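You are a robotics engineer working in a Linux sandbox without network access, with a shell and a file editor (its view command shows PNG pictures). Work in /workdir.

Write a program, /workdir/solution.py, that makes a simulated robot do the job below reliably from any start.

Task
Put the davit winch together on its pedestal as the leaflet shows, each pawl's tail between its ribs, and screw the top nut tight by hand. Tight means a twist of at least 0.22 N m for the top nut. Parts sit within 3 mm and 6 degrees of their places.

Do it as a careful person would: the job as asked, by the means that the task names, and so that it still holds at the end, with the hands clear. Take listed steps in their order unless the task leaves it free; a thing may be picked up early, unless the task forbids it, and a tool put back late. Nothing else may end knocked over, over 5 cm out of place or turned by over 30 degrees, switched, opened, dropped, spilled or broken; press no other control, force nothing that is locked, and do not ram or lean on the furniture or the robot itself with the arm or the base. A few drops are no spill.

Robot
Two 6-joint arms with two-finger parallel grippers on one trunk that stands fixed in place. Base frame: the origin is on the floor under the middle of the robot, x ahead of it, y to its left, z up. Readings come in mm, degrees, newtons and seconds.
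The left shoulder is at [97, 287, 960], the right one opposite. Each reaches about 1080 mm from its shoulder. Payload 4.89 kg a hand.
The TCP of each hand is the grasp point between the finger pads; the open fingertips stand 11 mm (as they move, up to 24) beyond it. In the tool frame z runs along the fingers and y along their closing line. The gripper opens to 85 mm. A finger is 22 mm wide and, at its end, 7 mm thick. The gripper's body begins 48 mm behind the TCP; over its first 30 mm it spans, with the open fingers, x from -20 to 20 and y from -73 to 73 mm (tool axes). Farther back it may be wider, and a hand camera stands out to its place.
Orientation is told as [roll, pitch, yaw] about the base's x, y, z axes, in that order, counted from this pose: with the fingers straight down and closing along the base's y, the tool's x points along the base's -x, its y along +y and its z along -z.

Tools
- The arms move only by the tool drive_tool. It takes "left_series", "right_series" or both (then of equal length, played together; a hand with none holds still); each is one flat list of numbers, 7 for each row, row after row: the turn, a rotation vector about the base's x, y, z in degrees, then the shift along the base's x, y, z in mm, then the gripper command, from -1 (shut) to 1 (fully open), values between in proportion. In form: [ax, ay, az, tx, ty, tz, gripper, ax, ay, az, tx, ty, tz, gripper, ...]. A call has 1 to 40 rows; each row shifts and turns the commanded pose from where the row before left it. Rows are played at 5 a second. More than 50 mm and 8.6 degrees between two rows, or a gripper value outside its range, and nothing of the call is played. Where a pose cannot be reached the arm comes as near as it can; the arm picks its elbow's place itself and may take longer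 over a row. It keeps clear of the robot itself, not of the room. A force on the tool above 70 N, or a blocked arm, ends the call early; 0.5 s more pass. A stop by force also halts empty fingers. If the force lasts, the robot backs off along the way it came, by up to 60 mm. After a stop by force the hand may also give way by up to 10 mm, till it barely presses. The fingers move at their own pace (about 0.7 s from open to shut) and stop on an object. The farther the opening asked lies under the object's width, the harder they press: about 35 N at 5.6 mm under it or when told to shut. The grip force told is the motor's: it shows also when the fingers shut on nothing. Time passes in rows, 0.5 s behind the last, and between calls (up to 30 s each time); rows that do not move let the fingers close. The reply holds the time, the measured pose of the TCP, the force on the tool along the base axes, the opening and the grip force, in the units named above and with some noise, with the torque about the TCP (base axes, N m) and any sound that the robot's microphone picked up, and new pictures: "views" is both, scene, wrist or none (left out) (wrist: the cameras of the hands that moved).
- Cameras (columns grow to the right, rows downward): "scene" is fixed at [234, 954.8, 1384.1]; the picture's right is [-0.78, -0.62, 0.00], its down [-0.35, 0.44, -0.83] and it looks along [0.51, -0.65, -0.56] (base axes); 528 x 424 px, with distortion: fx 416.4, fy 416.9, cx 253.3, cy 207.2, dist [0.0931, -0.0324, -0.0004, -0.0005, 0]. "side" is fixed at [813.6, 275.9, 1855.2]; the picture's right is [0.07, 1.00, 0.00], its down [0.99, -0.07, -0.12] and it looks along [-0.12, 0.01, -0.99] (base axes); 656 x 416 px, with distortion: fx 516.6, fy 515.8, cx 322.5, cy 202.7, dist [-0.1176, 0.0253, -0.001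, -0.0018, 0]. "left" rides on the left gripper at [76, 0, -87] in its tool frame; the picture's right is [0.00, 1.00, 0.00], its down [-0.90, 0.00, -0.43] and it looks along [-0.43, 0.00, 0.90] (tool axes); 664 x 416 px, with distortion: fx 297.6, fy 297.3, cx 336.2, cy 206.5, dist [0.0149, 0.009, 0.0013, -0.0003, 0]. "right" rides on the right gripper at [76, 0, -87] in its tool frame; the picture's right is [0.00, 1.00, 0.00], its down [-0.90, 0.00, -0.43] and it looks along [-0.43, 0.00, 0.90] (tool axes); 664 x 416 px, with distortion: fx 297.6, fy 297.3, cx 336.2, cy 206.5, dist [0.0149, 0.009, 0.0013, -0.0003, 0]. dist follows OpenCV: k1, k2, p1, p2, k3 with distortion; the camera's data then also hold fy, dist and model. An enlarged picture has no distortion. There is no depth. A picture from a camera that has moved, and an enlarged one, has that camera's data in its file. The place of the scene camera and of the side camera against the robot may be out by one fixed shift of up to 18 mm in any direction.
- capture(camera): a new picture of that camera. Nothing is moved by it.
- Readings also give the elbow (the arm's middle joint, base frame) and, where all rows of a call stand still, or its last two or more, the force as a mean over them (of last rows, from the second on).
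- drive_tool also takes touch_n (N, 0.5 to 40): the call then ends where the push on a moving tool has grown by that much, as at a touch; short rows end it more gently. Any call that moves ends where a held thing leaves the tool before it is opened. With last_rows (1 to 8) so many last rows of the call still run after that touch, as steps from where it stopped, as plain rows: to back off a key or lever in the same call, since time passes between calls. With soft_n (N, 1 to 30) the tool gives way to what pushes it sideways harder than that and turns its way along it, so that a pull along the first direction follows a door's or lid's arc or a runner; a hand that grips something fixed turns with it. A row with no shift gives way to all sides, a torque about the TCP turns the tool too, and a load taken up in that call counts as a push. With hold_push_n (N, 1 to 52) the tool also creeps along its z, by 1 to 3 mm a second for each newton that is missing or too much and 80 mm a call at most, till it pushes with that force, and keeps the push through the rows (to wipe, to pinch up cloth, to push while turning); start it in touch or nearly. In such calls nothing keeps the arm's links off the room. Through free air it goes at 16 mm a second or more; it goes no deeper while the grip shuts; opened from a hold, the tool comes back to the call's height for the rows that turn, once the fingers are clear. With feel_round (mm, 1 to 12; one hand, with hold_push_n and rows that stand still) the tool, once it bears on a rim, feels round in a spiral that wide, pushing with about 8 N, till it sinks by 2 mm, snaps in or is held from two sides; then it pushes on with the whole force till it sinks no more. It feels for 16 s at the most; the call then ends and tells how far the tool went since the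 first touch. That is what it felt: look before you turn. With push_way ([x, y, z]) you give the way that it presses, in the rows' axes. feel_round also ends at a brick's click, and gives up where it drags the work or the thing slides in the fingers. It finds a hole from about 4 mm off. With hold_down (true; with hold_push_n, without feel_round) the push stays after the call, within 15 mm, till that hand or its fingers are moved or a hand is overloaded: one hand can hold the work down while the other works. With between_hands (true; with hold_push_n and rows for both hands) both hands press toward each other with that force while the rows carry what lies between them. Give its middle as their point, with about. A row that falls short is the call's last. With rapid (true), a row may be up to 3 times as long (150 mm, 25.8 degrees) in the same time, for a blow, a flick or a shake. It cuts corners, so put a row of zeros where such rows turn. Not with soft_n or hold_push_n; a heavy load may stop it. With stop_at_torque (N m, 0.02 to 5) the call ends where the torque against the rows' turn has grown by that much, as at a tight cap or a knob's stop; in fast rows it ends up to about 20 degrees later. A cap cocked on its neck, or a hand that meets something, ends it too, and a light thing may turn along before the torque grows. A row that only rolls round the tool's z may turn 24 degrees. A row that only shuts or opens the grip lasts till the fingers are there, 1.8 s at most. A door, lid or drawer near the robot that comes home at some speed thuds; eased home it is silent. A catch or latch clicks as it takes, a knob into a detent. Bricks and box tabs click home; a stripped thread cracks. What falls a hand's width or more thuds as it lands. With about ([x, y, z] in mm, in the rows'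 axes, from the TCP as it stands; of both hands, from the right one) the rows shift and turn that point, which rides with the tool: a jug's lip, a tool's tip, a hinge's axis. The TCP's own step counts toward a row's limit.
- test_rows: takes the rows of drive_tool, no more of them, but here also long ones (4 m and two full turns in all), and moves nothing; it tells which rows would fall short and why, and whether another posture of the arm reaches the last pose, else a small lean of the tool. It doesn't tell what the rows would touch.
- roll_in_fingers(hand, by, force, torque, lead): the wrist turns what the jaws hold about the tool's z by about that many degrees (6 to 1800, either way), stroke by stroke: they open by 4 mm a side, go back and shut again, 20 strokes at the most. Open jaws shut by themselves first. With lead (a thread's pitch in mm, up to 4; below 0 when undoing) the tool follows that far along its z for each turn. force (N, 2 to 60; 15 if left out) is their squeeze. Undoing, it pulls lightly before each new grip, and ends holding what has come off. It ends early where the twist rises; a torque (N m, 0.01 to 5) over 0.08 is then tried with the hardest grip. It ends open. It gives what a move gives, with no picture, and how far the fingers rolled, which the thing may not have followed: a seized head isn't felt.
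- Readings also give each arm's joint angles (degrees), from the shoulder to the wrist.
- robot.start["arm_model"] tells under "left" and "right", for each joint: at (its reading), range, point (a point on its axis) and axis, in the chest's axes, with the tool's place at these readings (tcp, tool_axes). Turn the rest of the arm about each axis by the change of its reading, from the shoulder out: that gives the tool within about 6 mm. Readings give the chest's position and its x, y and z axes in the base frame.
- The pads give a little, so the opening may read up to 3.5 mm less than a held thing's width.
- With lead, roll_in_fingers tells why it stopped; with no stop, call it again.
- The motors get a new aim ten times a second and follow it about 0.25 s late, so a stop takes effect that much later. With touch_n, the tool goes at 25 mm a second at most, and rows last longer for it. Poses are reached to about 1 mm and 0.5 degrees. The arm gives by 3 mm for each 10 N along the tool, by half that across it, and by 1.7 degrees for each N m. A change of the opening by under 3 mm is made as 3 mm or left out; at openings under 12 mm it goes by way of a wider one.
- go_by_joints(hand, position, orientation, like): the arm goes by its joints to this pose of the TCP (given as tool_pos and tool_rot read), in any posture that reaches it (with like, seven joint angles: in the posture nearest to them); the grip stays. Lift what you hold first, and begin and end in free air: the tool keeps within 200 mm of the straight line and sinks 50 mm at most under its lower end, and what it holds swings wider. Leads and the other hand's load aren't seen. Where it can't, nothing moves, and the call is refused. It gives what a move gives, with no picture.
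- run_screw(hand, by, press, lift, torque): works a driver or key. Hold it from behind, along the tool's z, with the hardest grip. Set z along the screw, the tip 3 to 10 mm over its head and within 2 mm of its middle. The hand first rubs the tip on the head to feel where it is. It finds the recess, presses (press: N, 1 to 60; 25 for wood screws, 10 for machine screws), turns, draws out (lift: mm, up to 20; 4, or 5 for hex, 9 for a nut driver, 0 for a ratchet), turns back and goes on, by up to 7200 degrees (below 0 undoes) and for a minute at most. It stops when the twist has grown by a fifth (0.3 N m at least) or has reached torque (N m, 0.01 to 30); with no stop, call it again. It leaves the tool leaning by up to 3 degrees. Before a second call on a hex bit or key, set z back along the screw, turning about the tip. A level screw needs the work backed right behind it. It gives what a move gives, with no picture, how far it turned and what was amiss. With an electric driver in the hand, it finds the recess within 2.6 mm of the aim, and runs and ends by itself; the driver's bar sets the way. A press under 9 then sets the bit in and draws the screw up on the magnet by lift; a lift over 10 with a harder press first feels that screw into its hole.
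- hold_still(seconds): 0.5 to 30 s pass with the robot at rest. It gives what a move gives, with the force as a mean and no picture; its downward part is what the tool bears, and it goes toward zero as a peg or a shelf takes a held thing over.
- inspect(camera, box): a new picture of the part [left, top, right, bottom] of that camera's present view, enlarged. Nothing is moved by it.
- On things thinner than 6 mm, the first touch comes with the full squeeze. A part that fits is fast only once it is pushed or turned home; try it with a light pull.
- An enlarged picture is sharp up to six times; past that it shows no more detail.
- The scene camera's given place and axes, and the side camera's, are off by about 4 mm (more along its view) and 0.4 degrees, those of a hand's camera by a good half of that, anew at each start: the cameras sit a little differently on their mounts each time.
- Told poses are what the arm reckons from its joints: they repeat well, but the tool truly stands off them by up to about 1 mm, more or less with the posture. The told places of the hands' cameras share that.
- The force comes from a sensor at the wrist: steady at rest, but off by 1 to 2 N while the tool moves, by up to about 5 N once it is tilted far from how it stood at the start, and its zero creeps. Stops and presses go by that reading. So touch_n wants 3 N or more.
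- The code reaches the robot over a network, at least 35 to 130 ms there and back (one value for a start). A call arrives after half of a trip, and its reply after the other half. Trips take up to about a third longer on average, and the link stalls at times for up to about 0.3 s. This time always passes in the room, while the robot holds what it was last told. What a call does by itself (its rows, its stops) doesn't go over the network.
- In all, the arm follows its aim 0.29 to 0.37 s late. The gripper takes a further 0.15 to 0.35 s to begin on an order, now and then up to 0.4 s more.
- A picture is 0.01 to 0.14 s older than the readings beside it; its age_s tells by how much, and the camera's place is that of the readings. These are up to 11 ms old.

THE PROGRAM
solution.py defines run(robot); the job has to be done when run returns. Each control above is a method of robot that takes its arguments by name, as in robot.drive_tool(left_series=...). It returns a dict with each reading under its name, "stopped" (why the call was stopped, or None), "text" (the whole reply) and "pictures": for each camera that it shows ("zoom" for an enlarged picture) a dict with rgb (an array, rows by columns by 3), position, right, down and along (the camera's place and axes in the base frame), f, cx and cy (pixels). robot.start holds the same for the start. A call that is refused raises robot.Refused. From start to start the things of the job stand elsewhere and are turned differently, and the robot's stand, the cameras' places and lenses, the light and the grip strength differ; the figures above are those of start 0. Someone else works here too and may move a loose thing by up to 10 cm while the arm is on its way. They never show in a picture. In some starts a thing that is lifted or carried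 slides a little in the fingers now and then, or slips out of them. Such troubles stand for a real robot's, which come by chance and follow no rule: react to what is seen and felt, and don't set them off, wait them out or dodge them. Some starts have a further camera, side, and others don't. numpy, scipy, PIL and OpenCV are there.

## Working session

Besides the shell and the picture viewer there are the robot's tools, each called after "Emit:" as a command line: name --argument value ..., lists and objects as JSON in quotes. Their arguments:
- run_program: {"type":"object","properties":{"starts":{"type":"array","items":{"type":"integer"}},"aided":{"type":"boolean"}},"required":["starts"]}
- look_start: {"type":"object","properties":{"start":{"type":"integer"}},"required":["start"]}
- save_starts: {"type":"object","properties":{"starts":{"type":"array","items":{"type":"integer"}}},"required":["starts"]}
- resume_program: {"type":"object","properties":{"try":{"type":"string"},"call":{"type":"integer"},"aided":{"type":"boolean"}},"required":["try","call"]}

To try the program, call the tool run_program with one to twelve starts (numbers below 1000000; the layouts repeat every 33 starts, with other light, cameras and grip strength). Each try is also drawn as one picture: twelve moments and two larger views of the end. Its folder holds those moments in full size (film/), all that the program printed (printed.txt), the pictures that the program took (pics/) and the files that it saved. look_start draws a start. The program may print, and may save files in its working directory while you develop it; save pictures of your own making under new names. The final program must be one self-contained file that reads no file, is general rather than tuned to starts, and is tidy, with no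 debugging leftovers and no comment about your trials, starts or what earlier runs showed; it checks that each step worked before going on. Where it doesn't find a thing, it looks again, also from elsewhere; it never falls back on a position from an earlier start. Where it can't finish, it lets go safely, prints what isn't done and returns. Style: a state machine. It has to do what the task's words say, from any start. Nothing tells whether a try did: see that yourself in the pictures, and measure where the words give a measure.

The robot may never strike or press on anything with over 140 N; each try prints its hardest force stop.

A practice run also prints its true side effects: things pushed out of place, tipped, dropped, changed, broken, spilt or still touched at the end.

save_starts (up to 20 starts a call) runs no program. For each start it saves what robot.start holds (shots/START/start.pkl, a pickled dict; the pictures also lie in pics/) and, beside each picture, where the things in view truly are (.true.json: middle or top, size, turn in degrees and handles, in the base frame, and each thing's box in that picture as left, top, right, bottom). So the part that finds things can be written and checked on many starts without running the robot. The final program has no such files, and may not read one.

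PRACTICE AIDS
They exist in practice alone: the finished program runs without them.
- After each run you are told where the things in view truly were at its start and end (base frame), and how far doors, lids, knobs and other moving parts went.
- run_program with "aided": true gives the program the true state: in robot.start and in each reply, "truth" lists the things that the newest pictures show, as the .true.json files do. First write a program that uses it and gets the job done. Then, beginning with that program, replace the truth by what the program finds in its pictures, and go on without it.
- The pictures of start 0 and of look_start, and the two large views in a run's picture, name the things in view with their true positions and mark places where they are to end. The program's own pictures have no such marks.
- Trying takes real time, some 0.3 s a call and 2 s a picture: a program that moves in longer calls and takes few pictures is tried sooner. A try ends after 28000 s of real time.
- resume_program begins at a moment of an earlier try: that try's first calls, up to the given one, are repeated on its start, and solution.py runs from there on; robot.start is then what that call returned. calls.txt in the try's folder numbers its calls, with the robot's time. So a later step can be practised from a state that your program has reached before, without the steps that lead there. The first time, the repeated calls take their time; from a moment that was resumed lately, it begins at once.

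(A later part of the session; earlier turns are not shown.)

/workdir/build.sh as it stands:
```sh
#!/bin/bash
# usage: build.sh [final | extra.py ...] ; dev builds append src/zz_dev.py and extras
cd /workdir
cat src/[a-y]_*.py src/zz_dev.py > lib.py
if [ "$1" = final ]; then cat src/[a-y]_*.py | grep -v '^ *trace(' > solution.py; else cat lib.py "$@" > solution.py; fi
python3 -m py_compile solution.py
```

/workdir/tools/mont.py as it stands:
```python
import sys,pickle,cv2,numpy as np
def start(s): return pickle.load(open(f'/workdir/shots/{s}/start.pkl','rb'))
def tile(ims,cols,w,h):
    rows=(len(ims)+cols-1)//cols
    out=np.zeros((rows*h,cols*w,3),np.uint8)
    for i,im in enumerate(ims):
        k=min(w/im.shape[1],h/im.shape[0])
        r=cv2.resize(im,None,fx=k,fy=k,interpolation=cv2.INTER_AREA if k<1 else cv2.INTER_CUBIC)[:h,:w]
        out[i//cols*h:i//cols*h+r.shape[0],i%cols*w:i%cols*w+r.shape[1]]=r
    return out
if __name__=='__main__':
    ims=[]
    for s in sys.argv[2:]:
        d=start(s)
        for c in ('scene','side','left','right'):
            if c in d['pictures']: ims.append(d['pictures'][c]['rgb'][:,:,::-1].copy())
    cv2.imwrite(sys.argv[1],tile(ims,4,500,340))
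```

```bash
cd /workdir && cat src/e_site.py src/f_plan.py
```

```text
# --------------------------------------------------------------------- what is known of the bench


@dataclass(eq=False)
class Part:
    kind: Kind
    fit: Fit
    fallen: bool = False

    @property
    def ways_up(self):
        """Its poses, with either end as the top where that makes no difference."""
        pose, kind = self.fit.pose, self.kind
        poses = [pose, pose @ Pose().turned((180, 0, 0), kind.centre)][:1 + kind.reversible]
        return [pose for pose in poses if pose.tilt < 125]

    @property
    def placed_shape(self):
        return self.kind.shape, self.fit.pose


class Relief:
    """The heights of the things on the bench, each widened by a margin, on a 1 mm grid."""

    SIZE = 1600

    def __init__(self, middle, bodies):
        self.corner, self.floor = middle[:2] - self.SIZE / 2, middle[2]
        self.solids = sorted((pose @ corners for shape, pose in bodies for corners in shape.corners()),
                             key=lambda corners: corners[:, 2].max())
        self._maps = {}

    def heights(self, margin):
        if margin not in self._maps:
            self._maps[margin] = np.full((self.SIZE, self.SIZE), self.floor, np.float32)
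            rim = hoop(margin)[:, :2]
            for corners in self.solids:
                grown = (corners[:, None, :2] + rim - self.corner).reshape(-1, 2)
                hull = cv2.convexHull(np.rint(grown * 16).astype(np.int32))
                cv2.fillConvexPoly(self._maps[margin], hull, float(corners[:, 2].max()), cv2.LINE_8, 4)
        return self._maps[margin]

    def over(self, points, margin):
        """How high points stand over whatever lies within the margin of them."""
        cells = np.clip((points[..., :2] + (0.5 - self.corner).astype(np.float32)).astype(np.int32), 0, self.SIZE - 1)
        return points[..., 2] - self.heights(margin)[cells[..., 1], cells[..., 0]]

    def room(self, t, R, points, margin):
        """The least height of points in the tool frame over the bench, for some tool poses."""
        world = points.astype(np.float32) @ np.swapaxes(R, -1, -2).astype(np.float32)
        return self.over(world + t[..., None, :].astype(np.float32), margin).min(-1)

    def arm_room(self, arm, t, R):
        return self.over(arm.posture(t, R)[2], 70).min(-1) - 65


class Site:
    """The pedestal, the parts that sit on it, and those that still lie about.

    Until the bench has been surveyed, the hands keep above a blanket that covers it all.
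    """

    def __init__(self, pedestal, blanket):
        self.pedestal, self.bench, self.blanket = pedestal, pedestal, blanket
        self.seated, self.loose, self.mistaken, self.seen_by = [], [], [], {}

    @property
    def assembly(self):
        return [(PEDESTAL, Pose())] + [(kind.shape, where) for kind, where in self.seated]

    def bodies(self, but=None):
        """All that stands on the bench, as placed shapes."""
        return ([(shape, self.pedestal @ where) for shape, where in self.assembly]
                + [(BENCH, self.bench), (LEAFLET, self.bench)]
                + [part.placed_shape for part in self.loose if part is not but])

    def relief(self, but=None, blanket=0.0):
        cover = Shape().tube(0, 900, 0, max(blanket, self.blanket))
        return Relief(self.pedestal.t, self.bodies(but) + [(cover, self.pedestal)])

    def fit_bench(self, views):
        """Find the boards, which stand a little askew from the pedestal."""
        body, prior = [(BENCH, Pose())], Fit(self.pedestal, spread((30, 30, 0.3), (0.05, 0.05, 8)))
        guesses = [self.pedestal.turned(yaw * UP) for yaw in np.arange(-12, 12.1, 1.5)]
        fits = [view.locate(body, prior, 60, guesses, span=200) for view in views]
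        fits = [fit.loosened(0.7, 0.2) for fit in fits if fit.support > 0.5]
        agreeing = max(([b for b in fits if a.disagreement(b) < 4] for a in fits), key=len, default=[])
        if len(agreeing) < 2:
            raise Trouble("the boards weren't found")
        self.bench = reduce(Fit.fused, agreeing).pose.levelled()

    def screens(self):
        return [(shape, self.pedestal @ where) for shape, where in self.assembly] + [(LEAFLET, self.bench)]

    def sighted_pedestal(self, view, others):
        """The pedestal's pose as a close picture shows it. Each arm reckons it a little differently."""
        known = self.seen_by.get(view.hand) or Fit(self.pedestal, spread(0.7, 0.15))
        fit = view.locate(self.assembly, known.loosened(0.35, 0.15), 4, others=others, span=200)
        trace("pedestal", fit.support, fit.pose.minus(self.pedestal), fit.pose.minus(known.pose)[:3], "noise", view.noise)
        if fit.support < 0.3:
            raise Trouble("the pedestal isn't where it was")
        self.seen_by[view.hand] = known.fused(view.doubted(fit, 12)).loosened(0.05, 0.01)
        return fit.pose

    def sighted_seat(self, view, step, others):
        """A step's seat as a close picture shows it, centred on its guide."""
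        pedestal = self.sighted_pedestal(view, others)
        seat = pedestal @ step.seat
        if step.guide:
            kind, where = min((entry for entry in self.seated if entry[0] is step.guide),
                              key=lambda entry: np.linalg.norm(entry[1].t - step.seat.t))
            others = others + [(shape, pedestal @ pose) for shape, pose in self.assembly if pose is not where]
            prior = Fit(pedestal @ where, spread((0.4, 0.4, 0.2), 0.5))
            guide = view.refine(kind.body, prior.pose, prior, others, 5)
            trace("guide", guide.support, guide.pose.minus(prior.pose))
            seat = Pose((*(guide.pose @ (0, 0, kind.height))[:2], seat.t[2]), seat.R)
        return seat.turned(shortest_turn(seat.R[:, 2], UP), seat @ (0, 0, step.mouth[0, 2]))

    def sighted_part(self, view, kind, seat):
        """The fit of a part that should be on a seat, in the pedestal's frame."""
        prior, screens = Fit(seat, spread((1.5, 1.5, 3), (3, 3, 10))), self.screens()
        fits = [view.refine(kind.body, pose, prior, screens) for pose in kind.phases(seat)]
        fit = max(fits + view.fits(kind.body, prior, 6, kind.phases(seat), screens), key=lambda fit: fit.support)
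        fit = view.doubted(fit, kind.radius).seen_from(self.sighted_pedestal(view, [(kind.shape, fit.pose)]))
        return Fit(self.pedestal.inverse() @ seat, spread((0.6, 0.6, 5), (3, 3, 20))).fused(fit)

    def vacant(self, kind, top, eye):
        """Whether a part's top, seen there from the eye, could be other than a known part."""
        def apart(part):
            other = part.fit.pose @ (0, 0, part.kind.height)
            return min(np.linalg.norm(np.cross(other - eye, unit(top - eye))), math.dist(top[:2], other[:2]))
        seated = [Part(kind, Fit(self.pedestal @ where, None)) for kind, where in self.seated[-2:]]
        known = self.loose + [part for part in self.mistaken + seated if part.kind is kind]
        return (self.bench.inverse() @ top)[0] > -230 and all(
            apart(part) > 0.6 * (kind.footprint + part.kind.footprint) for part in known)

    def candidates(self, views, kind, count, fallen):
        """The likeliest places of a kind of part in some pictures: each a part, its top, and the eye."""
        floor, screens, tried = self.pedestal.t[2] + BOARD, self.screens(), []
        height = self.pedestal.t[2] + kind.height + (min(kind.rests_at, BOARD + 72 * (kind is DRUM)) if fallen else kind.rests_at)
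        seen = [(score, top, view) for view in views for score, top in sightings(view, kind, height, fallen)]
        for _, top, view in sorted(seen, key=lambda sighting: -sighting[0]):
            earlier = sum(np.linalg.norm(top - other) < kind.radius + 8 for other in tried)
            if (len(tried) < count and earlier < 2 and self.vacant(kind, top, view.pose.t)
                    and view.shows(top + hoop(kind.radius, 25 * fallen), screens).mean() > 0.7 - 0.3 * fallen):
                tried.append(top)
                if fallen:
                    guesses = [resting(kind, R, top, view.pose.t, floor) for roll in kind.rolls for R in attitudes(kind, roll, 12)]
                else:
                    guesses = [Pose(top - kind.height * UP, R) for R in attitudes(kind, 0, 8)]
                pose = best_outline(view, kind, guesses, 5 + fallen * kind.size / 2)
                scores = [resemblance(other, kind, pose) for other in views if other is view
                          or other.shows(top + hoop(kind.radius + 4), screens).all()]
                support = (max(scores) + np.median(scores)) / 2
                yield Part(kind, Fit(pose, spread(6, (25, 25, 15)), support), fallen), top, view.pose.t

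    def spot(self, views, kinds, least=0.25, fallen=False):
        """Add to the loose parts those of the wanted kinds that the pictures show."""
        wanted = Counter(kinds)
        found = [entry for kind, count in wanted.items() for entry in self.candidates(views, kind, 3 * count + 6, fallen)]
        trace(sorted([(round(p.fit.support, 2), p.kind.name, (self.bench.inverse() @ p.fit.pose.t).round(), round(p.fit.pose.tilt)) for p, _, _ in found], key=lambda e: -e[0])[:4])
        for part, top, eye in sorted(found, key=lambda entry: -entry[0].fit.support):
            if part.fit.support > least and wanted[part.kind] and self.vacant(part.kind, top, eye):
                wanted[part.kind] -= 1
                self.loose.append(part)


def sightings(view, kind, top, fallen):
    """Points at a height where a picture shows a part's face and rims, or a patch of its colour, with scores."""
    cell, ray = float(np.clip(kind.radius / 12, 0.8, 2.5)), view.pose.R[:, 2]
    middle = view.pose.t + ray * (top - view.pose.t[2]) / ray[2]
    across = unit(view.pose.R[:, 0] * (1, 1, 0))
    u, v = (np.arange(-half, half, cell) for half in 0.55 * view.size * view.pixel_size(middle))
    grid = middle + u[:, None] * across + v[:, None, None] * np.cross(across, UP)
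    uv = view.project(grid)
    flat = view.sample(uv)
    like = (view.likeness(flat, kind.colour) * view.inside(uv)).astype(np.float32)
    inner, outer, field_ = kind.bore / cell, kind.radius / cell, grain(flat)

    def share(a, b):
        return cv2.filter2D(like, -1, annulus(a, b))
    scores = [share(inner + 0.5, outer - 0.5) - 0.6 * share(outer + 2, outer + 5)
              + (rim_match(field_, outer) + rim_match(field_, inner + 0.4 if inner else outer)) / 2]
    if fallen and 90 in kind.rolls:
        scores.append(1.5 * (share(0, min(outer, kind.height / cell) * 0.8) - share(kind.size / cell + 1, kind.size / cell + 5)))
    return [(score[at], grid[at]) for score in scores for at in peaks(score * view.inside(uv, 10), int(outer), 8, 0.25)]


def attitudes(kind, roll, step):
    """The orientations of a part that rests at a roll about its x axis."""
    if kind.round and not roll:
        return [pose.R for pose in kind.phases(Pose())]
    return [about_z(yaw) @ turn((roll, 0, 0)) for yaw in range(0, 360, step)]


def resting(kind, R, point, eye, floor):
    """The pose of a part so turned that rests on a floor, behind a point as the eye sees it."""
    height = floor - ((kind.hull - kind.centre) @ R[2]).min()
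    return Pose(eye + (point - eye) * (height - eye[2]) / (point[2] - eye[2]) - R @ kind.centre, R)


def best_outline(view, kind, guesses, reach):
    """The pose near one of some guesses, tipped to suit, at which a part's outline matches best."""
    _, pose = max((view.scan(kind.body, guess, reach) for guess in guesses), key=lambda scan: scan[0])
    scans = [view.scan(kind.body, guess, 5) for guess in tilted(pose, (0, 0, kind.height), kind.most_tilt, 12)]
    return max(scans, key=lambda scan: scan[0] - 0.004 * turn_between(scan[1].R, pose.R))[1]


def resemblance(view, kind, pose):
    """How well a picture shows a part's outline and colour near a pose."""
    outline, pose = view.scan(kind.body, pose, 5)
    if pose.tilt < 60:
        skin = hoop((kind.radius + kind.bore) / 2 if kind.bore else 0.8 * kind.radius, kind.height)
    else:
        skin = np.linspace(0.2, 0.8, 8)[:, None] * kind.height * UP
    face = view.likeness(view.sample(view.project(pose @ skin)[None]), kind.colour).mean()
    return outline * min(1.0, 0.25 + 1.5 * face)


def recognise(view, part, reach, others):
    """The likely fits of a part near the place where it was seen, however it is tipped or turned."""
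    kind, fits = part.kind, []
    pivot = kind.centre if part.fallen else np.array([0, 0, kind.height])
    for roll in kind.rolls if part.fallen else (0,):
        guesses = [Pose(part.fit.pose @ pivot - R @ pivot, R) for R in attitudes(kind, roll, 6)]
        pose = max(guesses, key=lambda guess: view.scan(kind.body, guess, reach, others)[0])
        fits += view.fits(kind.body, Fit(pose, spread(10, 30)), reach, tilted(pose, pivot, kind.most_tilt + 8 * part.fallen), others)
    return sorted((view.doubted(fit, kind.radius) for fit in fits if fit.support > 0.45), key=lambda fit: -fit.support)


def recognise_held(view, kind, expected, others):
    """The fit of a part in the fingers, where it may have slid, or swung about their closing line."""
    axes = view.tool.R
    expected = expected.shifted(axes[:, 1] * ((view.tool.t - expected @ kind.middle) @ axes[:, 1]))
    guesses = [pose.turned(axes[:, 1] * angle) for pose in kind.phases(expected) for angle in range(-40, 41, 8)]
    return view.locate(kind.body, Fit(expected, spread((2.5, 1, 2.5), (3, 8, 3), axes)), 10, guesses, others)


def confirmed(view, kind, glimpses, others):
    """Of the fits from another picture, the one that this picture bears out best, or None."""
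    pairs = [(first, view.doubted(view.locate(kind.body, first.loosened(2, 1), 4, others=others), kind.radius))
             for first in glimpses]
    trace([(a.support, b.support, a.disagreement(b)) for a, b in pairs])
    pairs = [(a, b) for a, b in pairs if b.support > 0.45 and a.disagreement(b) < 5]
    return Fit.fused(*max(pairs, key=lambda pair: pair[0].support + pair[1].support)) if pairs else None


def recognise_pedestal(view, guess):
    """The pedestal's fit near a guessed point, or None; its white label tells which way it faces."""
    body, sight = [(PEDESTAL, Pose())], unit(guess - view.pose.t)
    scans = sorted((view.scan(body, Pose(guess + deeper * sight, about_z(yaw)), 60, span=90)
                    for deeper in range(-60, 61, 15) for yaw in range(0, 180, 6)), key=lambda scan: -scan[0])
    fits = []
    for (_, pose), quarter in itertools.product(scans[:3], range(0, 360, 90)):
        fit = view.locate(body, Fit(pose.turned(quarter * UP), spread(20, (1, 1, 5))), 8, span=120)
        strips = [fit.pose @ np.linspace((x, -40, 12.8), (x, 40, 12.8), 40) for x in (-76, 76)]
        label, plate = np.median(tint(view.sample(view.project(np.array(strips)))), 1)
        if fit.support > 0.4 and label[0] > plate[0] + 0.2:
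            fits.append(fit)
    return max(fits, key=lambda fit: fit.support, default=None)


def hand_eye(views, fits, mount, known):
    """The camera's true mount and the pedestal's pose, from fits of the pedestal and what was known of it."""
    def poses(x):
        return mount.nudged(x[:6]), known.pose.levelled().nudged(np.r_[x[6:9], 0, 0, x[9]])

    def miss(fit, pose):
        return np.linalg.solve(np.linalg.cholesky(fit.cov), fit.pose.minus(pose))

    def misses(x):
        camera, pedestal = poses(x)
        rows = [miss(fit.loosened(0.2, 0.05), view.pose @ (view.tool @ camera).inverse() @ pedestal)
                for view, fit in zip(views, fits)]
        return np.r_[np.concatenate(rows), miss(known, pedestal), x[:3] / 2.5, x[3:6] / 0.3]
    return poses(least_squares(misses, np.zeros(10), loss="soft_l1", f_scale=2.0).x)


# ------------------------------------------------------------------------------ planning

TRAVEL_ROOM = 22
YAWS = np.arange(0.0, 360.0, 15.0)


def stack(poses):
    return np.array([pose.t for pose in poses]), np.array([pose.R for pose in poses])


def route(arm, goal, relief, load=()):
    """Way-points that go up, across and down to the goal. A load is kept as low as the bench allows."""
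    points = np.vstack([*hand_points(round(arm.width)), *load])
    t, R = stack(arm.swing(arm.tool, goal))
    rows = np.arange(len(t))
    if load:
        t[1:-1, 2] = t[:, 2].min()
    for _ in range(4):
        room = np.minimum(relief.room(t, R, points, TRAVEL_ROOM), relief.arm_room(arm, t, R))
        needed = t[:, 2] + np.maximum(TRAVEL_ROOM - room, 0)
        ramps = needed - (25 if load else 10) * np.abs(rows[:, None] - rows)
        t[:, 2] = ramps.max(1)
        for _ in range(60):
            too_far = arm.posture(t, R)[0] < 4
            t[too_far] += 4 * unit((arm.base - t[too_far]) * (1, 1, 0))
    return [Pose(*pair) for pair in zip(t, R)] + [goal]


def viewpoint(arm, site, points, distance, dislike):
    """A tool pose from which the camera sees the points, or None.

    dislike gives a cost for lines of sight with their tool positions and orientations.
    """
    relief, middle = site.relief(), points.mean(0)
    yaw, lean, stretch = np.array(list(itertools.product(YAWS, range(-20, 60, 10), (1, 1.3, 1.7)))).T
    R = hand_turn(yaw, lean)
    sight = R @ about_y(-15) @ UP
    eye = middle - sight * (distance * stretch)[:, None]
    t = eye - R @ arm.mount.t
    hand = np.vstack(hand_points(round(arm.width)))
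    usable = (arm.reaches(t, R, 20) & (relief.room(t, R, hand, TRAVEL_ROOM) > TRAVEL_ROOM)
              & (relief.arm_room(arm, t, R) > TRAVEL_ROOM))
    cost = dislike(sight, t, R) + 2 * (stretch - 1) + arm.effort(arm.tool, t, R) / 250
    best, least = None, np.inf
    for k in sorted(np.flatnonzero(usable), key=lambda k: cost[k]):
        if cost[k] >= least:
            break
        total = cost[k] + 5 * (1 - in_sight(points, eye[k], site.bodies()).mean())
        if total < least:
            best, least = Pose(t[k], R[k]), total
    return best


def slant(wanted, unlike=()):
    """A dislike of lines of sight that aren't so far from the vertical, or are near some others."""
    def dislike(sight, t, R):
        repeats = sum(2 * np.exp(-(angle_between(sight, other) / 25) ** 2) for other in unlike)
        return ((angle_between(sight, -UP) - wanted) / 20) ** 2 + repeats
    return dislike


@dataclass
class Grip:
    """How an arm takes a part and seats it.

    source is the part's pose where it lies, hold the tool's pose in the part's frame, spin the
    part's turn on its seat, and drop how far above the seat the fingers have to let go.
    """
    arm: Arm
    source: Pose
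    hold: Pose
    spin: float
    drop: float
    cost: float


def gap(kind, room):
    return min(kind.width + 2 * room, FULL_OPENING)


def way_in(kind, R):
    """From a hold to where the open fingers go up and down: a ring that fills the hand is left sideways."""
    return unit(R[..., 0] * (-1, -1, 0)) * (22.0 if gap(kind, 2) == FULL_OPENING else 0.0)


@lru_cache(maxsize=None)
def holds(kind):
    """Tool poses in a part's frame that pinch enough of its rim, with their costs, the best first."""
    tip, found = fingertip(kind.width), []
    rim = np.stack(np.meshgrid((-1.5, 0, 1.5), 0, np.arange(0.125, kind.height, 0.25), indexing="ij"), -1)[:, 0]
    for lean, inset, low in itertools.product(range(-70, 71, 10), (2.5, 5.5, 8.5, PAD_HALF_WIDTH),
                                              (-6, -3, -1, 0.3, 1.2, 2.2, 3.5, 6, 9)):
        if low < 1 and kind.footprint > kind.radius + 1 or kind is NUT and (lean, inset) != (0, PAD_HALF_WIDTH):
            continue
        # The pads' lowest corners stand inset from the part's axis and low over its underside.
        R, side = hand_turn(0, lean), math.copysign(1, lean)
        hold = Pose(np.array([side * inset, 0, low]) - R @ (-side * PAD_HALF_WIDTH, 0, tip), R)
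        touch = hold.inverse() @ rim
        on_pad = (np.abs(touch[..., 0]) < PAD_HALF_WIDTH) & (touch[..., 2] < tip) & (touch[..., 2] > tip - 36)
        bite = on_pad.sum(1).min() / 4
        if bite >= 2.5:
            x, _, z = touch[on_pad].mean(0)
            cost = (2.5 * (1 - min(bite / min(kind.height, 14), 1)) + 0.5 * ((36 - lean) / 36) ** 2
                    + 0.5 * (lean / 40) ** 2 + 0.3 * (x / PAD_HALF_WIDTH) ** 2 + 0.3 * math.exp((z - tip) / 4))
            found.append((cost, hold))
    return sorted(found, key=lambda entry: entry[0])


def tightness(relief, kind, where, t, R, opening):
    """For holds on a part at some pose: a cost for how closely the hand passes things, inf if it hits one."""
    (pads, rest), shut = hand_points(round(opening)), hand_points(round(kind.width))[0]
    aside, t, R = way_in(kind, R) @ where.R.T, where @ t, where.R @ R
    cost = np.where((relief.room(t, R, shut, 1.5) > 0.7) & (R[:, 2, 2] < -0.3), 0.0, np.inf)
    for share in (0, 0.5, 1) if aside.any() else (0,):
        free = np.isfinite(cost)
        at, axes = t[free] + share * aside[free], R[free]
        clear = (relief.room(at, axes, pads, 1.5) > 0.7) & (relief.room(at, axes, rest, 4) > 4)
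        close = (relief.room(at, axes, pads, 4) < 0.7) * 0.3 + (relief.room(at, axes, rest, 10) < 8) * 0.3
        cost[free] = np.where(clear, np.maximum(cost[free], close), np.inf)
    return cost + 6 * R[:, 2, 1] ** 2 + 0.2 * (1 + R[:, 2, 2]), t, R


def strain(arm, relief, t, R, lift):
    """A cost for how near the end of its reach an arm works at poses and straight above them, inf beyond it."""
    spare = np.minimum(arm.posture(t, R)[0], arm.posture(t + lift * UP, R)[0])
    possible = arm.reaches(t, R) & arm.reaches(t + lift * UP, R) & (relief.arm_room(arm, t, R) > 0)
    return np.where(possible, np.exp(-np.maximum(spare, 0) / 20), np.inf)


def seating(relief, seat, kind, t, R):
    """For holds on a part at its seat: their costs, the tool's poses, and the drop that they need."""
    for drop in (0.0, 2.0, 4.0) if kind.round and kind is not NUT else (0.0,):
        cost, *poses = tightness(relief, kind, seat.raised(drop), t, R, gap(kind, 3))
        if np.isfinite(cost).any():
            break
    return cost + 0.15 * drop, poses, drop


def plan_grip(arms, site, part, step):
    """The best grip that suits both the place where a part lies and its seat, or None."""
    kind, relief, best = part.kind, site.relief(but=part), None
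    yaws = np.array(kind.grip_yaws or YAWS, float)
    same_turn = np.zeros((len(yaws),) * 2) if kind.round else np.where(np.eye(len(yaws)), 0, np.inf)
    for (cost, hold), where in itertools.product(holds(kind), part.ways_up):
        if best and cost > best.cost - 0.2:
            break
        t, R = about_z(yaws) @ hold.t + kind.middle, about_z(yaws) @ hold.R
        at_part, *lying = tightness(relief, kind, where, t, R, gap(kind, 4.5))
        if np.isinf(at_part).all():
            continue
        at_seat, seated, drop = seating(relief, site.pedestal @ step.seat, kind, t, R)
        for arm in arms:
            take = at_part + strain(arm, relief, *lying, 60) + arm.effort(arm.tool, *lying) / 400
            give = at_seat + strain(arm, relief, *seated, step.lift)
            roll = np.abs(arm.posture(*lying)[1][:, None] - arm.posture(*seated)[1])
            total = cost + take[:, None] + give + roll / 500 + same_turn
            i, j = np.unravel_index(total.argmin(), total.shape)
            if total[i, j] < (best.cost if best else np.inf):
                best = Grip(arm, where, Pose(t[i], R[i]), yaws[j] - yaws[i], drop, total[i, j])
    return best


def standoff(site, step, grip):
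    """A tool pose just over the seat, or beside it, from which the held part and its guide both show."""
    arm, kind, relief = grip.arm, step.kind, site.relief()
    seat, bodies = site.pedestal @ step.seat, site.screens()
    above = (seat @ placed(0, 0, 0, grip.spin)).raised(step.clear + 12)
    hand, load = np.vstack(hand_points(round(arm.width))), grip.hold.inverse() @ kind.hull
    best, least = above @ grip.hold, np.inf
    for aside in np.vstack([np.zeros(3), *(hoop(distance, 0, 12) for distance in (15, 28, 45, 80))]):
        part = above.shifted(aside)
        tool = part @ grip.hold
        way, R = tool.t - np.linspace(0, 0.8, 5)[:, None] * aside, np.tile(tool.R, (5, 1, 1))
        if not arm.reaches(way, R).all() or relief.room(way, R, np.vstack([hand, load]), 1.5).min() < 3:
            continue
        eye, screens = (tool @ arm.mount).t, [*bodies, (kind.shape, part), (finger_shape(round(arm.width)), tool)]
        shown = [in_sight(points, eye, screens).mean()
                 for points in (seat @ step.mouth, part @ hoop(kind.radius, kind.height))]
        cost = np.linalg.norm(aside) / 100 - 2 * sum(shown) + (relief.room(way[:1], R[:1], load, 10)[0] < 3)
        if cost < least:
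            best, least = tool, cost
    return best
```

```bash
cd /workdir && cat src/zz_dev.py; cat tools/resume.py tools/tr.sh tools/t11.py tools/rp.py; ls runs tools
```

```text
# ======================================================= development only
import pickle, traceback, time as _time, base64, io, zlib
np.set_printoptions(precision=2, suppress=True, linewidth=200)


def _fmt(x):
    if isinstance(x, (float, np.floating)):
        return "%.2f" % x
    if isinstance(x, (list, tuple)):
        return "(" + " ".join(_fmt(y) for y in x) + ")"
    return str(x)


_out, _print = None, print


def trace(*a):
    _print("     ", *[_fmt(x) for x in a], file=_out, flush=True)


def print(*a):
    _print(*a)
    if _out:
        _print("!!", *a, file=_out, flush=True)


def _pack(reply):
    out = dict(reply); out["pictures"] = {}
    for k, p in (reply.get("pictures") or {}).items():
        q = dict(p); q["png"] = cv2.imencode(".png", q.pop("rgb"))[1].tobytes(); out["pictures"][k] = q
    return out


class _Recorder:
    def __init__(self, robot):
        self._robot, self.start, self.Refused = robot, robot.start, robot.Refused
        self._file = open("log.pkl", "wb"); self.count = 0; self.t = 0
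        pickle.dump(("start", {}, _pack(robot.start)), self._file); self._file.flush()

    def __getattr__(self, name):
        if name.startswith("_"):
        def call(**kw):
            self.count += 1
            try:
                reply = getattr(self._robot, name)(**kw)
            except self.Refused as e:
                pickle.dump((name, kw, "REFUSED " + str(e)), self._file); self._file.flush(); raise
            pickle.dump((name, kw, _pack(reply)), self._file); self._file.flush()
            self.t = reply.get("t", self.t)
            if "thud" in reply["text"] or "crack" in reply["text"]:
                trace("SOUND", self.count, [l for l in reply["text"].splitlines() if "thud" in l or "crack" in l])
            return reply
        return call


_CONST = {k: v for k, v in list(globals().items()) if isinstance(v, Kind)}
_CONST.update({"step%d" % i: s for i, s in enumerate(STEPS)})
_CLASSES = {k: v for k, v in list(globals().items()) if isinstance(v, type) and v.__module__ == Job.__module__}


class _P(pickle.Pickler):
    def persistent_id(self, o):
        if isinstance(o, (Kind, Step)):
            return next((k for k, v in _CONST.items() if v is o), None)
        if isinstance(o, type) and _CLASSES.get(o.__name__) is o:
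            return "class " + o.__name__
        if o is self.robot:
            return "robot"
        if isinstance(o, np.ndarray) and o.size > 20000:
            return "none"


class _U(pickle.Unpickler):
    def persistent_load(self, k):
        return self.robot if k == "robot" else None if k == "none" else _CLASSES[k[6:]] if k.startswith("class ") else _CONST[k]


def freeze(job):
    f = io.BytesIO(); p = _P(f); p.robot = job.robot; p.dump(job); return f.getvalue()


def thaw(blob, robot):
    u = _U(io.BytesIO(blob)); u.robot = robot; job = u.load()
    for fresh, old in ((Site(Pose(), 0), job.site),):
        for k, v in vars(fresh).items():
            if old is not None and not hasattr(old, k):
                setattr(old, k, v)
    return job


RESUME = None
STOP_AFTER = None
EXPERIMENT = None


def _states(job, state, robot, base, file):
    while state is not State.DONE:
        if STOP_AFTER is not None and len(STEPS) - len(job.todo) >= STOP_AFTER:
            break
        pickle.dump((base + robot.count, robot.count, state.name, len(STEPS) - len(job.todo), freeze(job)), file); file.flush()
        _print("[%d] t%.0f %s %s" % (base + robot.count, robot.t, state.name, job.step.kind.name if job.todo else ""), file=_out, flush=True)
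        state = job.advance(state)


def run(robot):
    global _out
    t0, _out = _time.time(), open("trace.txt", "w")
    robot = _Recorder(robot)
    try:
        if RESUME:
            base, name, blob = min(RESUME, key=lambda e: abs(e[0] - robot.start.get("t", e[0])))[1]
            job, state = thaw(zlib.decompress(base64.b64decode(blob)), robot), State[name]
        else:
            base, job, state = 0, Job(robot), State.FIND_PEDESTAL
        if EXPERIMENT:
            state = EXPERIMENT(job, robot) or State.DONE
        _states(job, state, robot, base, open("states.pkl", "wb"))
    except Exception:
        print(traceback.format_exc())
    print("real time", round(_time.time() - t0), "cpu", round(_time.process_time()))
# usage: resume.py RUN:CALL[:STATE] ... -> writes /tmp/resume.py (append with ./build.sh /tmp/resume.py)
import sys,pickle,zlib,base64
def entries(path):
    f=open(path,'rb')
    while True:
        try: yield pickle.load(f)
        except Exception: return
out=[]
for spec in sys.argv[1:]:
    run,call,*name=spec.split(':')
    hit=next(e for e in entries(f'/workdir/runs/{run}/states.pkl') if e[0]==int(call) and (not name or e[2]==name[0]))
    log=list(entries(f'/workdir/runs/{run}/log.pkl'))[:hit[1]+1]
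    r=next(r for _,_,r in log[::-1] if not isinstance(r,str) and 'left_tool_pos' in r)
    print(hit[:4],r['t'])
    out.append((r['t'],(hit[0],hit[2],base64.b64encode(zlib.compress(hit[4])).decode())))
open('/tmp/resume.py','w').write(f'\nRESUME = {out!r}\n')
#!/bin/bash
# usage: tr.sh RUN [from-pattern] : condensed trace
sed -n "/${2:-.}/,\$p" /workdir/runs/$1/trace.txt | grep -v "CHOOSE\|RELEASE\|APPROACH\|INSPECT [a-z]\|GRASP [a-z]\|INSERT [a-z]\|VERIFY [a-z]\|width\|^      ((\|      seat" | sed 's/stopped in row.*/stop/; s/ noise.*//; s/  */ /g' | cut -c1-120
from viz import *
def site_of(s):
    T=truth(s); sp=[p for k,p,t in T if k is SPACER][0]; B=Pose(sp.t-(0,0,9),sp.R@about_z(90))@Pose((44.5,282,0))
    T+=[(FEEDER,B@placed(95.5,-335,29,180),0),(SHAFT,B@placed(-29.5,-350,59),0),(NUT,B@placed(-19.5,153,9),0)]
    J=json.load(open(f'/workdir/shots/{s}/pics/000_scene.true.json'))['things']
    p=[t for t in J if 'pedestal' in t['name']][0]
    site=Site(placed(*p['centre'][:2],725,p['yaw']+90),0); site.bench=Pose((*B.t[:2],725),B.R)
    site.loose=[Part(k,Fit(P if not t else P.raised(max(0,741-P.t[2])*(k is not DRUM)),spread(1,1))) for k,P,t in T]
    return site
class R: pass
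for s in map(int,sys.argv[1:]):
    r=R(); r.start=start(s); arms=[Arm(r,'left'),Arm(r,'right')]; site=site_of(s); out=[]; t0=time.time()
    for step in STEPS:
        c=[(plan_grip(arms,site,p,step),p) for p in site.loose if p.kind is step.kind]; c=[x for x in c if x[0]] 
        if c:
            g,p=min(c,key=lambda x:x[0].cost); h=g.hold
            lean=math.degrees(math.asin(h.R[2,0])); low=(h@hand_points(round(step.kind.width))[0])[:,2].min()
            out.append('%s:%s %d/%.1f%s c%.1f'%(step.kind.name[:3],g.arm.name[0],round(lean),low,'d%d'%g.drop if g.drop else '',g.cost))
        else: p=[p for p in site.loose if p.kind is step.kind][0]; out.append(step.kind.name+':NONE')
        site.loose.remove(p); site.seated.append((step.kind,step.seat))
    print(s,'%.0fs'%(time.time()-t0),' | '.join(out))
# usage: rp.py RUN CALL NSTATES [cols] : replay states from a call, draw the fits -> v/rp.png
from viz import *
import lib
def states(run):
    f=open(f'/workdir/runs/{run}/states.pkl','rb'); L=[]
    while True:
        try: L.append(pickle.load(f))
        except Exception: return L
_logs={}
def job_at(run,call,name=None):
    e=[e for e in states(run) if e[0]==call and name in (None,e[2])][0]
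    r=_logs.get(run) or Replay(run); _logs.clear(); _logs[run]=r; r.count=e[1]
    return thaw(e[4],r),State[e[2]],r
VIEWS=[]
_ph=Arm.photograph
def ph(s,*a,**k):
    v=_ph(s,*a,**k); v.items={}; v.call=s.robot.count; VIEWS.append(v); return v
Arm.photograph=ph
_refine,_fits=View.refine,View.fits
def key(body,prior): return (id(body[0][0]),tuple((prior.pose.t/12).round()))
def refine(s,body,start,prior,others=(),*a,**k):
    f=_refine(s,body,start,prior,others,*a,**k)
    if hasattr(s,'items'): s.items[key(body,prior)]=(body,f,others)
    return f
def fits(s,body,prior,reach,guesses=(),others=(),*a,**k):
    F=_fits(s,body,prior,reach,guesses,others,*a,**k)
    if hasattr(s,'items'): s.items[key(body,prior)]=(body,F[0],others)
    return F
View.refine,View.fits=refine,fits
def sheet(cols=2,out='/workdir/v/rp.png',plain=False):
    ims=[]
    for v in VIEWS:
        if plain: ims.append(draw(v,[],str(v.call)))
        ims.append(draw(v,[(b,f.pose,o) for b,f,o in v.items.values()],'%d '%v.call+' '.join('%.2f'%f.support for b,f,o in v.items.values())))
    cv2.imwrite(out,tile(ims,cols,664,416))
if __name__=='__main__':
    job,st,r=job_at(sys.argv[1],int(sys.argv[2]))
    try:
        for _ in range(int(sys.argv[3])):
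            print(r.count,st.name); st=job.advance(st)
            if st is State.DONE: break
    except Diverged as e: print('diverged',e)
    sheet(int(sys.argv[4]) if len(sys.argv)>4 else 2,plain=len(sys.argv)>5)
runs:
002_start1
004_start1
005_start1
006_start1
007_start1
008_start0
009_start1
010_start0
010_start2
010_start22
010_start28
011_start0
011_start1
011_start2
012_start0
012_start1
012_start3
012_start4
013_start1
014_start1
015_start1
016_start1
017_start0
017_start1
017_start2
017_start3
017_start4
017_start5
018_start5
019_start5
020_start5
021_start5
022_start5
023_start0
023_start1
023_start3
023_start5
024_start1
025_start1
026_start1
027_start1
028_start1

tools:
base.py
each.py
ed.py
leaf.py
meas.py
mont.py
mounts.py
moves.py
partm.py
pedm.py
rect.py
resume.py
rp.py
slips.py
t1.py
t10.py
t11.py
t2.py
t3.py
t4.py
t5.py
t6.py
t7.py
t8.py
t9.py
tl.py
tr.sh
truths.py
truths2.py
viz.py
```

```bash
cd /workdir && ls runs/028_start1 runs/028_start1/pics runs/027_start1 | head -80; cat runs/028_start1/trace.txt | cut -c1-220 | head -80; cat /tmp/resume.py | cut -c1-200 | tail -60
```

```text
runs/027_start1:
calls.txt
film
film.png
log.pkl
pics
printed.txt
solution.py
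states.pkl
trace.txt

runs/028_start1:
calls.txt
film
film.png
log.pkl
printed.txt
solution.py
states.pkl
trace.txt
      start [0. 0. 0. 0. 0. 0.] (0.30 0.50 -0.70) (-0.07 0.02 0.00) 64.80 0.10 the twist at the wrist rose to the torque asked for
      shut [ 0.   0.   0.1 -0.   0.  -0.1] (-0.60 0.80 0.50) (-0.13 0.00 -0.02) 51.60 38.60 None
      turn [ 0.    0.    0.1   0.05 -0.08 -1.6 ] (-0.20 0.60 0.20) (-0.08 -0.03 0.09) 51.60 38.70 None
      turn [ 0.    0.    0.1  -0.03 -0.14 -3.7 ] (-0.20 0.60 0.80) (-0.11 -0.02 0.11) 51.60 38.80 None
      turn [ 0.1   0.    0.2  -0.03 -0.14 -5.6 ] (0.30 0.90 0.10) (-0.15 0.00 0.07) 51.60 38.40 None
      turn [ 0.1   0.    0.2  -0.04 -0.14 -7.8 ] (1.30 0.00 -0.30) (0.00 0.08 0.09) 51.10 37.50 None
      turn [ 0.1   0.    0.2  -0.04 -0.14 -9.8 ] (1.40 0.40 -0.10) (-0.08 0.06 -0.02) 51.10 36.70 None
      turn [  0.2    0.     0.2   -0.04  -0.14 -11.9 ] (0.50 0.90 0.60) (-0.17 0.09 -0.01) 50.90 35.90 None
      turn [  0.3    0.     0.3   -0.14  -0.18 -15.5 ] (0.30 0.20 0.90) (0.02 0.22 0.10) 50.40 35.00 None
      turn [  0.3   -0.1    0.3   -0.14  -0.17 -19.5 ] (0.30 0.70 -0.30) (-0.16 -0.09 0.08) 50.40 34.30 None
      turn [  0.3   -0.1    0.2   -0.15  -0.17 -23.5 ] (0.00 0.40 0.60) (-0.09 -0.05 0.10) 50.40 34.90 None
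      turn [  0.4   -0.2    0.2   -0.16  -0.16 -27.2 ] (0.00 -0.10 0.40) (-0.09 0.14 0.24) 50.40 34.30 None
      turn [  0.4   -0.2    0.2   -0.13  -0.25 -31.5 ] (1.60 -0.30 -0.50) (0.15 -0.05 0.23) 50.40 34.50 None
      turn [  0.3   -0.3    0.2   -0.14  -0.25 -35.1 ] (2.10 -2.00 -0.30) (-0.05 0.04 0.37) 50.40 34.20 None
      turn [  0.3   -0.3    0.2   -0.15  -0.25 -38.9 ] (1.20 0.70 0.00) (-0.36 0.19 0.53) 50.40 34.50 None
      turn [  0.2   -0.4    0.2   -0.18  -0.14 -42.6 ] (3.80 -1.80 -0.20) (-0.19 0.18 0.68) 50.40 33.90 None
      back [  0.2   -0.3    0.2   -0.18  -0.15 -41.  ] (0.80 -1.70 -0.10) (0.10 -0.09 -0.31) 50.40 34.50 None
      back [  0.2   -0.3    0.1   -0.17  -0.15 -38.  ] (-0.20 1.60 -0.10) (-0.72 0.14 -0.02) 49.90 34.90 None
      back [  0.2   -0.3    0.    -0.17  -0.15 -34.9 ] (0.20 2.60 0.30) (-0.49 0.23 0.04) 50.40 35.00 None
      back [  0.2   -0.3    0.    -0.16  -0.16 -31.8 ] (1.70 0.00 -0.60) (0.44 0.08 -0.16) 50.40 34.40 None
      back [  0.2   -0.2   -0.1   -0.06  -0.13 -28.8 ] (0.40 -0.10 -0.40) (-0.44 -0.13 -0.16) 50.40 34.20 None
!! real time 242 cpu 1

RESUME = [(821.9, (370, 'ALIGN', 'eJztW3lcTOv/n7RZkri49ps9ZEzLtNdzKhTRviCpqaZmWmammUkLbok2RoqR7EtJWbJ2xZVnVJaEIrIVcpPQrYhC4nfOnGcS8r3ld1+/1+/3ev3mj65znvfz2T/PeX/mzI1W2PTSmCL9iPr4BDEEAvW5XG+xw5SV4hViDZ
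def EXPERIMENT(job, robot):
    arm = job.grip.arm
    arm.reply = robot.start
    start = arm.tool
    def show(w): trace(w, arm.tool.minus(start), arm.reading("wrist_force"), arm.reading("moment"), arm.width, arm.reading("finger_force"), str(arm.reply["stopped"])[:60])
    arm.opening = 64.8
    show("start")
    arm.set_opening(44); show("shut")
    g = arm.opening / FULL_OPENING * 2 - 1
    for k in range(14):
        arm.play([[0, 0, -2 if k < 6 else -4, 0, 0, 0, g]] + [[0] * 6 + [g]] * 3); show("turn")
        if abs(arm.reading("moment")[2]) > 1.3: break
    for k in range(5):
        arm.play([[0, 0, 3, 0, 0, 0, g]] + [[0] * 6 + [g]] * 3); show("back")ls: cannot access 'runs/028_start1/pics': No such file or directory
```

```bash
cd /workdir && tools/tr.sh 026_start1 | tail -70; cat runs/027_start1/trace.txt | cut -c1-200 | head -60
```

```text
 left lean 10.00 cost 0.64 drop 0.00
 at [-95.06 318.14 15.08] tilt 7.87
 left lean 10.00 cost 0.58 drop 0.00
 miss [-0.34 -0.01 -0.03 0.12 -0.14 0.17] (0.60 0.70 -0.80) None
[297] t670 ALIGN upper jaw
 held 0.96 [ -1.15 -0.06 -0.93 1.76 -19.25 0.89] [0.06 0.05 0.11 0.89 0.76 2.83]
 pedestal 0.75 [ 0.03 -0.18 0.39 0.03 -0.01 -0. ] [ 0.17 -0.05 0.02]
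 guide 0.97 [-0.06 -0.04 0.24 0.08 -0.26 -0. ]
[299] t674 ALIGN upper jaw
 held 0.92 [ 0.03 -0.03 0.01 0.12 -0.24 0.07] [0.04 0.04 0.14 0.42 0.43 3. ]
 pedestal 0.77 [ 0.18 -0.35 0.61 -0.06 -0.04 0.01] [ 0.3 -0.21 0.23]
 guide 0.96 [ 0.05 -0.07 0.24 -0.04 -0.28 0. ]
 short [ 0.38 -0.1 10.29] [0.28 0.1 1.19 0.12 0.16 0. ] (0.20 0.90 1.30) stop
 pedestal 0.82 [-0.22 0.05 0.21 -0.01 -0.04 -0.05] [-0.16 0.22 -0.18]
 sits 0.96 [-0.27 -0.16 1.16 -0.01 0.09 0.04]
 right lean 10.00 cost 1.38 drop 2.00
 at [ 102.81 -235.16 16.21] tilt 0.15
 right lean 10.00 cost 1.04 drop 2.00
 miss [0.02 0.1 0.5 0.2 0.14 0.06] (0.70 0.30 0.40) None
[318] t716 ALIGN washer
 held 0.75 [ 0.1 0.19 -0.06 0.14 -0.32 0.03] [0.19 0.07 0.36 0.51 0.55 3. ]
 pedestal 0.70 [-0. -0.44 0.1 0.01 -0.05 0. ] [-0. -0.44 0.1 ]
 short [-0.3 0.05 22.78] [ 0.1 0.35 0.18 0.17 0.24 -0.06] (0.90 0.40 -0.20) None
 pedestal 0.82 [-0.55 -0.6 -0.06 -0.01 -0.13 -0.04] [-0.54 -0.21 -0.12]
 sits 0.78 [-0.02 0.08 1.53 -0.13 0.06 0.02]
 right lean 20.00 cost 0.53 drop 0.00
 at [ 94.46 -335.36 29.91] tilt 0.08
 right lean 20.00 cost 0.48 drop 0.00
 miss [ 0.42 -0.38 0.26 0.1 -0.08 0.24] (0.50 0.00 -0.40) None
[335] t747 ALIGN feeder arm
 held 0.76 [ 0.26 -0.33 -0.54 0.49 2.21 -1.34] [0.11 0.07 0.32 0.59 0.46 0.19]
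 pedestal 0.70 [-0.47 -0.4 0.06 -0.07 -0.07 0.01] [-0.19 0.11 0.29]
 short [-0.19 -0.1 20.49] [ 0.41 -0.1 0.99 -0. 0.14 0.06] (0.90 -0.10 2.20) None
 pedestal 0.82 [-0.47 -0.3 -0.04 -0.01 -0.07 -0.02] [-0.12 0.18 0.12]
 sits 0.85 [ 0.22 -0.01 1.05 -0.17 -0. -0.08]
 right lean 20.00 cost 0.88 drop 2.00
 at [ -30.52 -350.3 59.07] tilt 0.14
 right lean 20.00 cost 0.83 drop 2.00
 miss [-0.38 -0.25 0.22 0.14 0.28 0.23] (1.00 0.40 -0.30) None
[352] t780 ALIGN shaft
 held 0.83 [ 0.18 -0.2 -0.4 -0.25 0.17 -0.09] [0.08 0.07 0.2 0.37 0.27 3. ]
 pedestal 0.76 [-0.38 -0.42 -0.31 -0.06 -0.07 -0.02] [-0.02 0.02 -0.11]
 short [ 0.34 -0.3 50.83] [ 0.64 -0.1 0.53 -0. 0.05 0. ] (0.90 0.90 -2.30) None
 pedestal 0.78 [-0.28 -0.75 -0.47 -0.02 -0.09 0.01] [ 0.09 -0.32 -0.27]
 sits 0.86 [ 0.31 0.14 0.32 0.3 0.19 -0.02]
 left lean 0.00 cost 0.71 drop 0.00
 at [-19.2 153.2 9.29] tilt 0.09
 left lean 0.00 cost 0.61 drop 0.00
 miss [-0.48 -0.13 1.34 -0.06 0.09 -0.01] (0.40 1.10 -0.20) None
[370] t822 ALIGN top nut
 held 0.93 [ 0.42 -0.14 -0.4 0.14 -0.03 0. ] [0.16 0.07 0.19 0.25 0.24 3. ]
 pedestal 0.89 [-0.17 -0.11 0.22 0.01 -0.02 -0.03] [-0.09 0.02 -0.12]
 short [-0.15 -0.32 16.79] [ 0.25 -0.22 -1.01 -0.03 -0.13 0. ] (0.40 0.50 -0.60) None
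 pedestal 0.89 [-0.31 -0.01 -0.05 0.02 -0.06 -0.02] [-0.21 0.12 -0.38]
 sits 1.00 [-0.39 -0.01 -5.99 0.12 0.08 1.72]
 pedestal 0.82 [ 0.29 0.3 0.09 -0.08 0.06 0.06] [ 0.43 0.41 -0.2 ]
 sits 0.68 [ 2.55 2.34 -4.95 2.91 -3.89 -0.09]
 pedestal 0.84 [-0.12 -0.15 0.05 0.08 0. 0.11] [-0.08 -0.11 -0.08]
 sits 0.98 [-0.02 -0.37 -5.85 -0.12 -0.08 3.23]
!! VERIFY: the top nut doesn't sit in its place
[390] t854 RECOVER top nut
[390] t854 SEARCH top nut
 right lean 0.00 cost 2.44 drop 0.00
[402] t882 RECOVER top nut
 left lean 0.00 cost 1.11 drop 0.00
 at [-247.98 -139.93 44.61] tilt 89.42
!! GRASP: there is no way to grip the top nut
[408] t899 RECOVER top nut
[408] t899 FINISH top nut
!! real time 434 cpu 22
      held 0.95 [ 0.41 -0.13 -0.39  0.14 -0.03 -0.  ] [0.16 0.07 0.18 0.25 0.24 3.  ]
      pedestal 0.88 [-0.18 -0.1   0.15  0.02 -0.02 -0.03] [-0.1   0.02 -0.18] noise 2.07
      seat [-0.23 -0.16  0.15 -0.   -0.   -0.03]
      short [0.07 0.49 9.45] [ 0.07 -0.01 -0.35 -0.02 -0.13 -0.  ] (0.60 0.30 0.50) stopped in row 14 (l
      start [ 0.07 -0.01  4.65 -0.02 -0.13 -0.  ] (0.60 0.30 0.50) (-0.05 0.12 0.03) 52.00 24.90 stopped in row 14 (left hand): the force on the tool changed by as much as was asked; the 
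      turn [  0.07  -0.51   4.45  -0.06  -0.12 -36.1 ] (3.20 -2.20 -0.10) (-0.08 0.14 0.04) 52.00 -11.20 None
      turn [ -0.43  -0.91   4.35  -0.    -0.14 -71.8 ] (2.70 -2.20 -0.10) (-0.11 0.08 0.04) 52.00 -46.90 None
      turn [  -0.93   -1.01    4.15   -0.13   -0.23 -108.  ] (-1.70 -1.20 -1.40) (-0.09 0.07 0.04) 52.00 -83.10 None
      roll [  -0.93   -0.01    3.25    0.04   -0.22 -108.1 ] (0.40 0.30 -0.70) (-0.05 0.06 -0.01) 64.80 -83.20 None
      (t: 867.4 fingers rolled: 360.0 strokes: 3) (stopped text t chest position chest axes fingers rolled strokes pictures)
      pedestal 0.88 [-0.23 -0.12  0.69 -0.12  0.05  0.  ] [-0.12  0.01  0.36] noise 1.53
      nut 1.11 [ -0.08   0.02 129.35]
      roll [  -0.73    0.19    1.45   -1.12   -0.13 -107.8 ] (1.20 0.80 -0.60) (-0.13 0.17 0.00) 64.80 -83.30 None
      (t: 897.2 fingers rolled: 360.0 strokes: 3) (stopped text t chest position chest axes fingers rolled strokes pictures)
      pedestal 0.86 [-0.26 -0.07  0.25 -0.11  0.03 -0.02] [-0.12  0.07 -0.13] noise 1.52
      nut 1.09 [ -0.08   0.05 127.85]
      roll [-0.43  0.39  1.05 -0.27  0.74 20.7 ] (0.30 0.50 -0.70) (-0.07 0.02 0.00) 64.80 45.40 the twist at the wrist rose to the torque asked for
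      (t: 936.2 fingers rolled: 285.0 strokes: 4 stopped: the twist at the wrist rose to the torque asked for) (stopped text t chest position chest axes fingers rolled strokes pictures)
      pedestal 0.83 [-0.32  0.11  0.25  0.04 -0.01  0.02] [-0.16  0.23 -0.12] noise 1.63
      nut 0.71 [ -1.72  -1.98 129.77]
      pedestal 0.82 [-0.21 -0.05  0.32  0.05 -0.08 -0.  ] [-0.02  0.03 -0.06] noise 1.61
      sits 0.99 [ 0.07  0.14 -0.47 -0.14  0.06 -0.01]
!! real time 473 cpu 2
```

```bash
cd /workdir && tail -25 runs/027_start1/calls.txt | cut -c1-200; tail -8 runs/028_start1/calls.txt | cut -c1-160; head -5 runs/028_start1/solution.py | cut -c1-100; grep -n "RESUME = \[" runs/028_start1/solution.py | cut -c1-80; cat tools/viz.py | head -70
```

```text
364 809.3 s inspect
365 811.7 s drive_tool
366 814.4 s drive_tool
367 814.5 s inspect
368 818.5 s drive_tool
369 820.4 s drive_tool
370 821.9 s drive_tool
371 824.8 s drive_tool
372 824.8 s inspect
373 826.7 s drive_tool
374 828.2 s drive_tool
375 829.3 s drive_tool
376 832.9 s drive_tool
377 834.8 s drive_tool
378 836.6 s drive_tool
379 838.5 s drive_tool
380 867.4 s roll_in_fingers
381 867.5 s inspect
382 897.2 s roll_in_fingers
383 897.2 s inspect
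384 936.2 s roll_in_fingers
385 936.2 s inspect
386 938.3 s drive_tool
387 940.5 s drive_tool
388 940.5 s inspect
397 956.5 s drive_tool
398 958.0 s drive_tool
399 959.5 s drive_tool
400 961.0 s drive_tool
401 962.5 s drive_tool
402 964.0 s drive_tool
403 965.5 s drive_tool
404 967.0 s drive_tool
"""Put the davit winch together on its pedestal and screw the top nut tight.

The parts are found by matching their edges in the hand cameras' pictures. For each one a
hand, a grip and a lean are planned against a height map of the bench. The held part and the
pedestal are then measured in one picture, the part is lowered by touch, and a last picture
1890:RESUME = [(821.9, (370, 'ALIGN', 'eJztW3lcTOv/n7RZkri49ps9ZEzLtNdzKhTRviCpq
import sys; sys.path[:0]=['/workdir','/workdir/tools']
from lib import *
import pickle,glob,time,json
from mont import start,tile
def draw(view,items,text=''):
    im=view.image.clip(0,255).astype(np.uint8)[:,:,::-1].copy()
    cols=[(0,255,0),(255,0,255),(0,255,255),(255,255,0)]
    for i,(body,pose,*others) in enumerate(items):
        e=view.visible(body,pose,*others)
        for u,v in view.project(pose@e[:,:3]): cv2.circle(im,(int(round(u*16)),int(round(v*16))),14,cols[i%4],-1,cv2.LINE_AA,4)
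    for k,t in enumerate(text.split('\n')):
        cv2.putText(im,t,(4,18+20*k),0,0.6,(0,0,0),3); cv2.putText(im,t,(4,18+20*k),0,0.6,(0,255,255),1)
    return im
def load(f): return pickle.load(open(f,'rb'))
def unpack(reply):
    if isinstance(reply,str): return reply
    out=dict(reply); out['pictures']={}
    for k,p in reply['pictures'].items():
        q=dict(p); q['rgb']=cv2.imdecode(np.frombuffer(q.pop('png'),np.uint8),1); out['pictures'][k]=q
    return out
def readlog(run):
    f=open(glob.glob(f'/workdir/runs/{run}*/log.pkl')[0] if '_' not in run else f'/workdir/runs/{run}/log.pkl','rb'); L=[]
    while True:
        try: n,k,r=pickle.load(f)
        except Exception: return L
        L.append((n,k,unpack(r)))
class Diverged(BaseException): pass
class Replay:
    class Refused(Exception): pass
    def __init__(s,run): s.log=readlog(run); s.start=s.log[0][2]; s.count=0
    def __getattr__(s,name):
        if name.startswith('_'): raise AttributeError(name)
        def call(**kw):
            s.count+=1
            if s.count>=len(s.log) or s.log[s.count][0]!=name: raise Diverged(f'{s.count} {name}')
            r=s.log[s.count][2]
            if isinstance(r,str): raise s.Refused(r)
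            return r
        return call
KINDS={'gear bush':BUSH,'winch gear':GEAR,'winch pawl':PAWL,'roller bearing':BEARING,'thrust washer':WASHER,'bearing spacer':SPACER,'winch drum':DRUM,'lower jaw':LOWER_JAW,'stripper ring':STRIPPER,'upper jaw':UPPER_JAW}
def truth(s):
    T={}
    for f in glob.glob(f'/workdir/shots/{s%33}/pics/*.true.json'):
        for t in json.load(open(f))['things']: T[(t['name'],tuple(t['centre']))]=t
    out=[]
    for t in T.values():
        if t['name'] in KINDS:
            k=KINDS[t['name']]; P=placed(*t['centre'],t['yaw'])
            off=(-7,0,-6.5) if k is PAWL else (0,0,25.5) if k is DRUM else (0,0,-k.height/2)
            out.append((k,P@Pose(off),t['tilt']))
    return out
```

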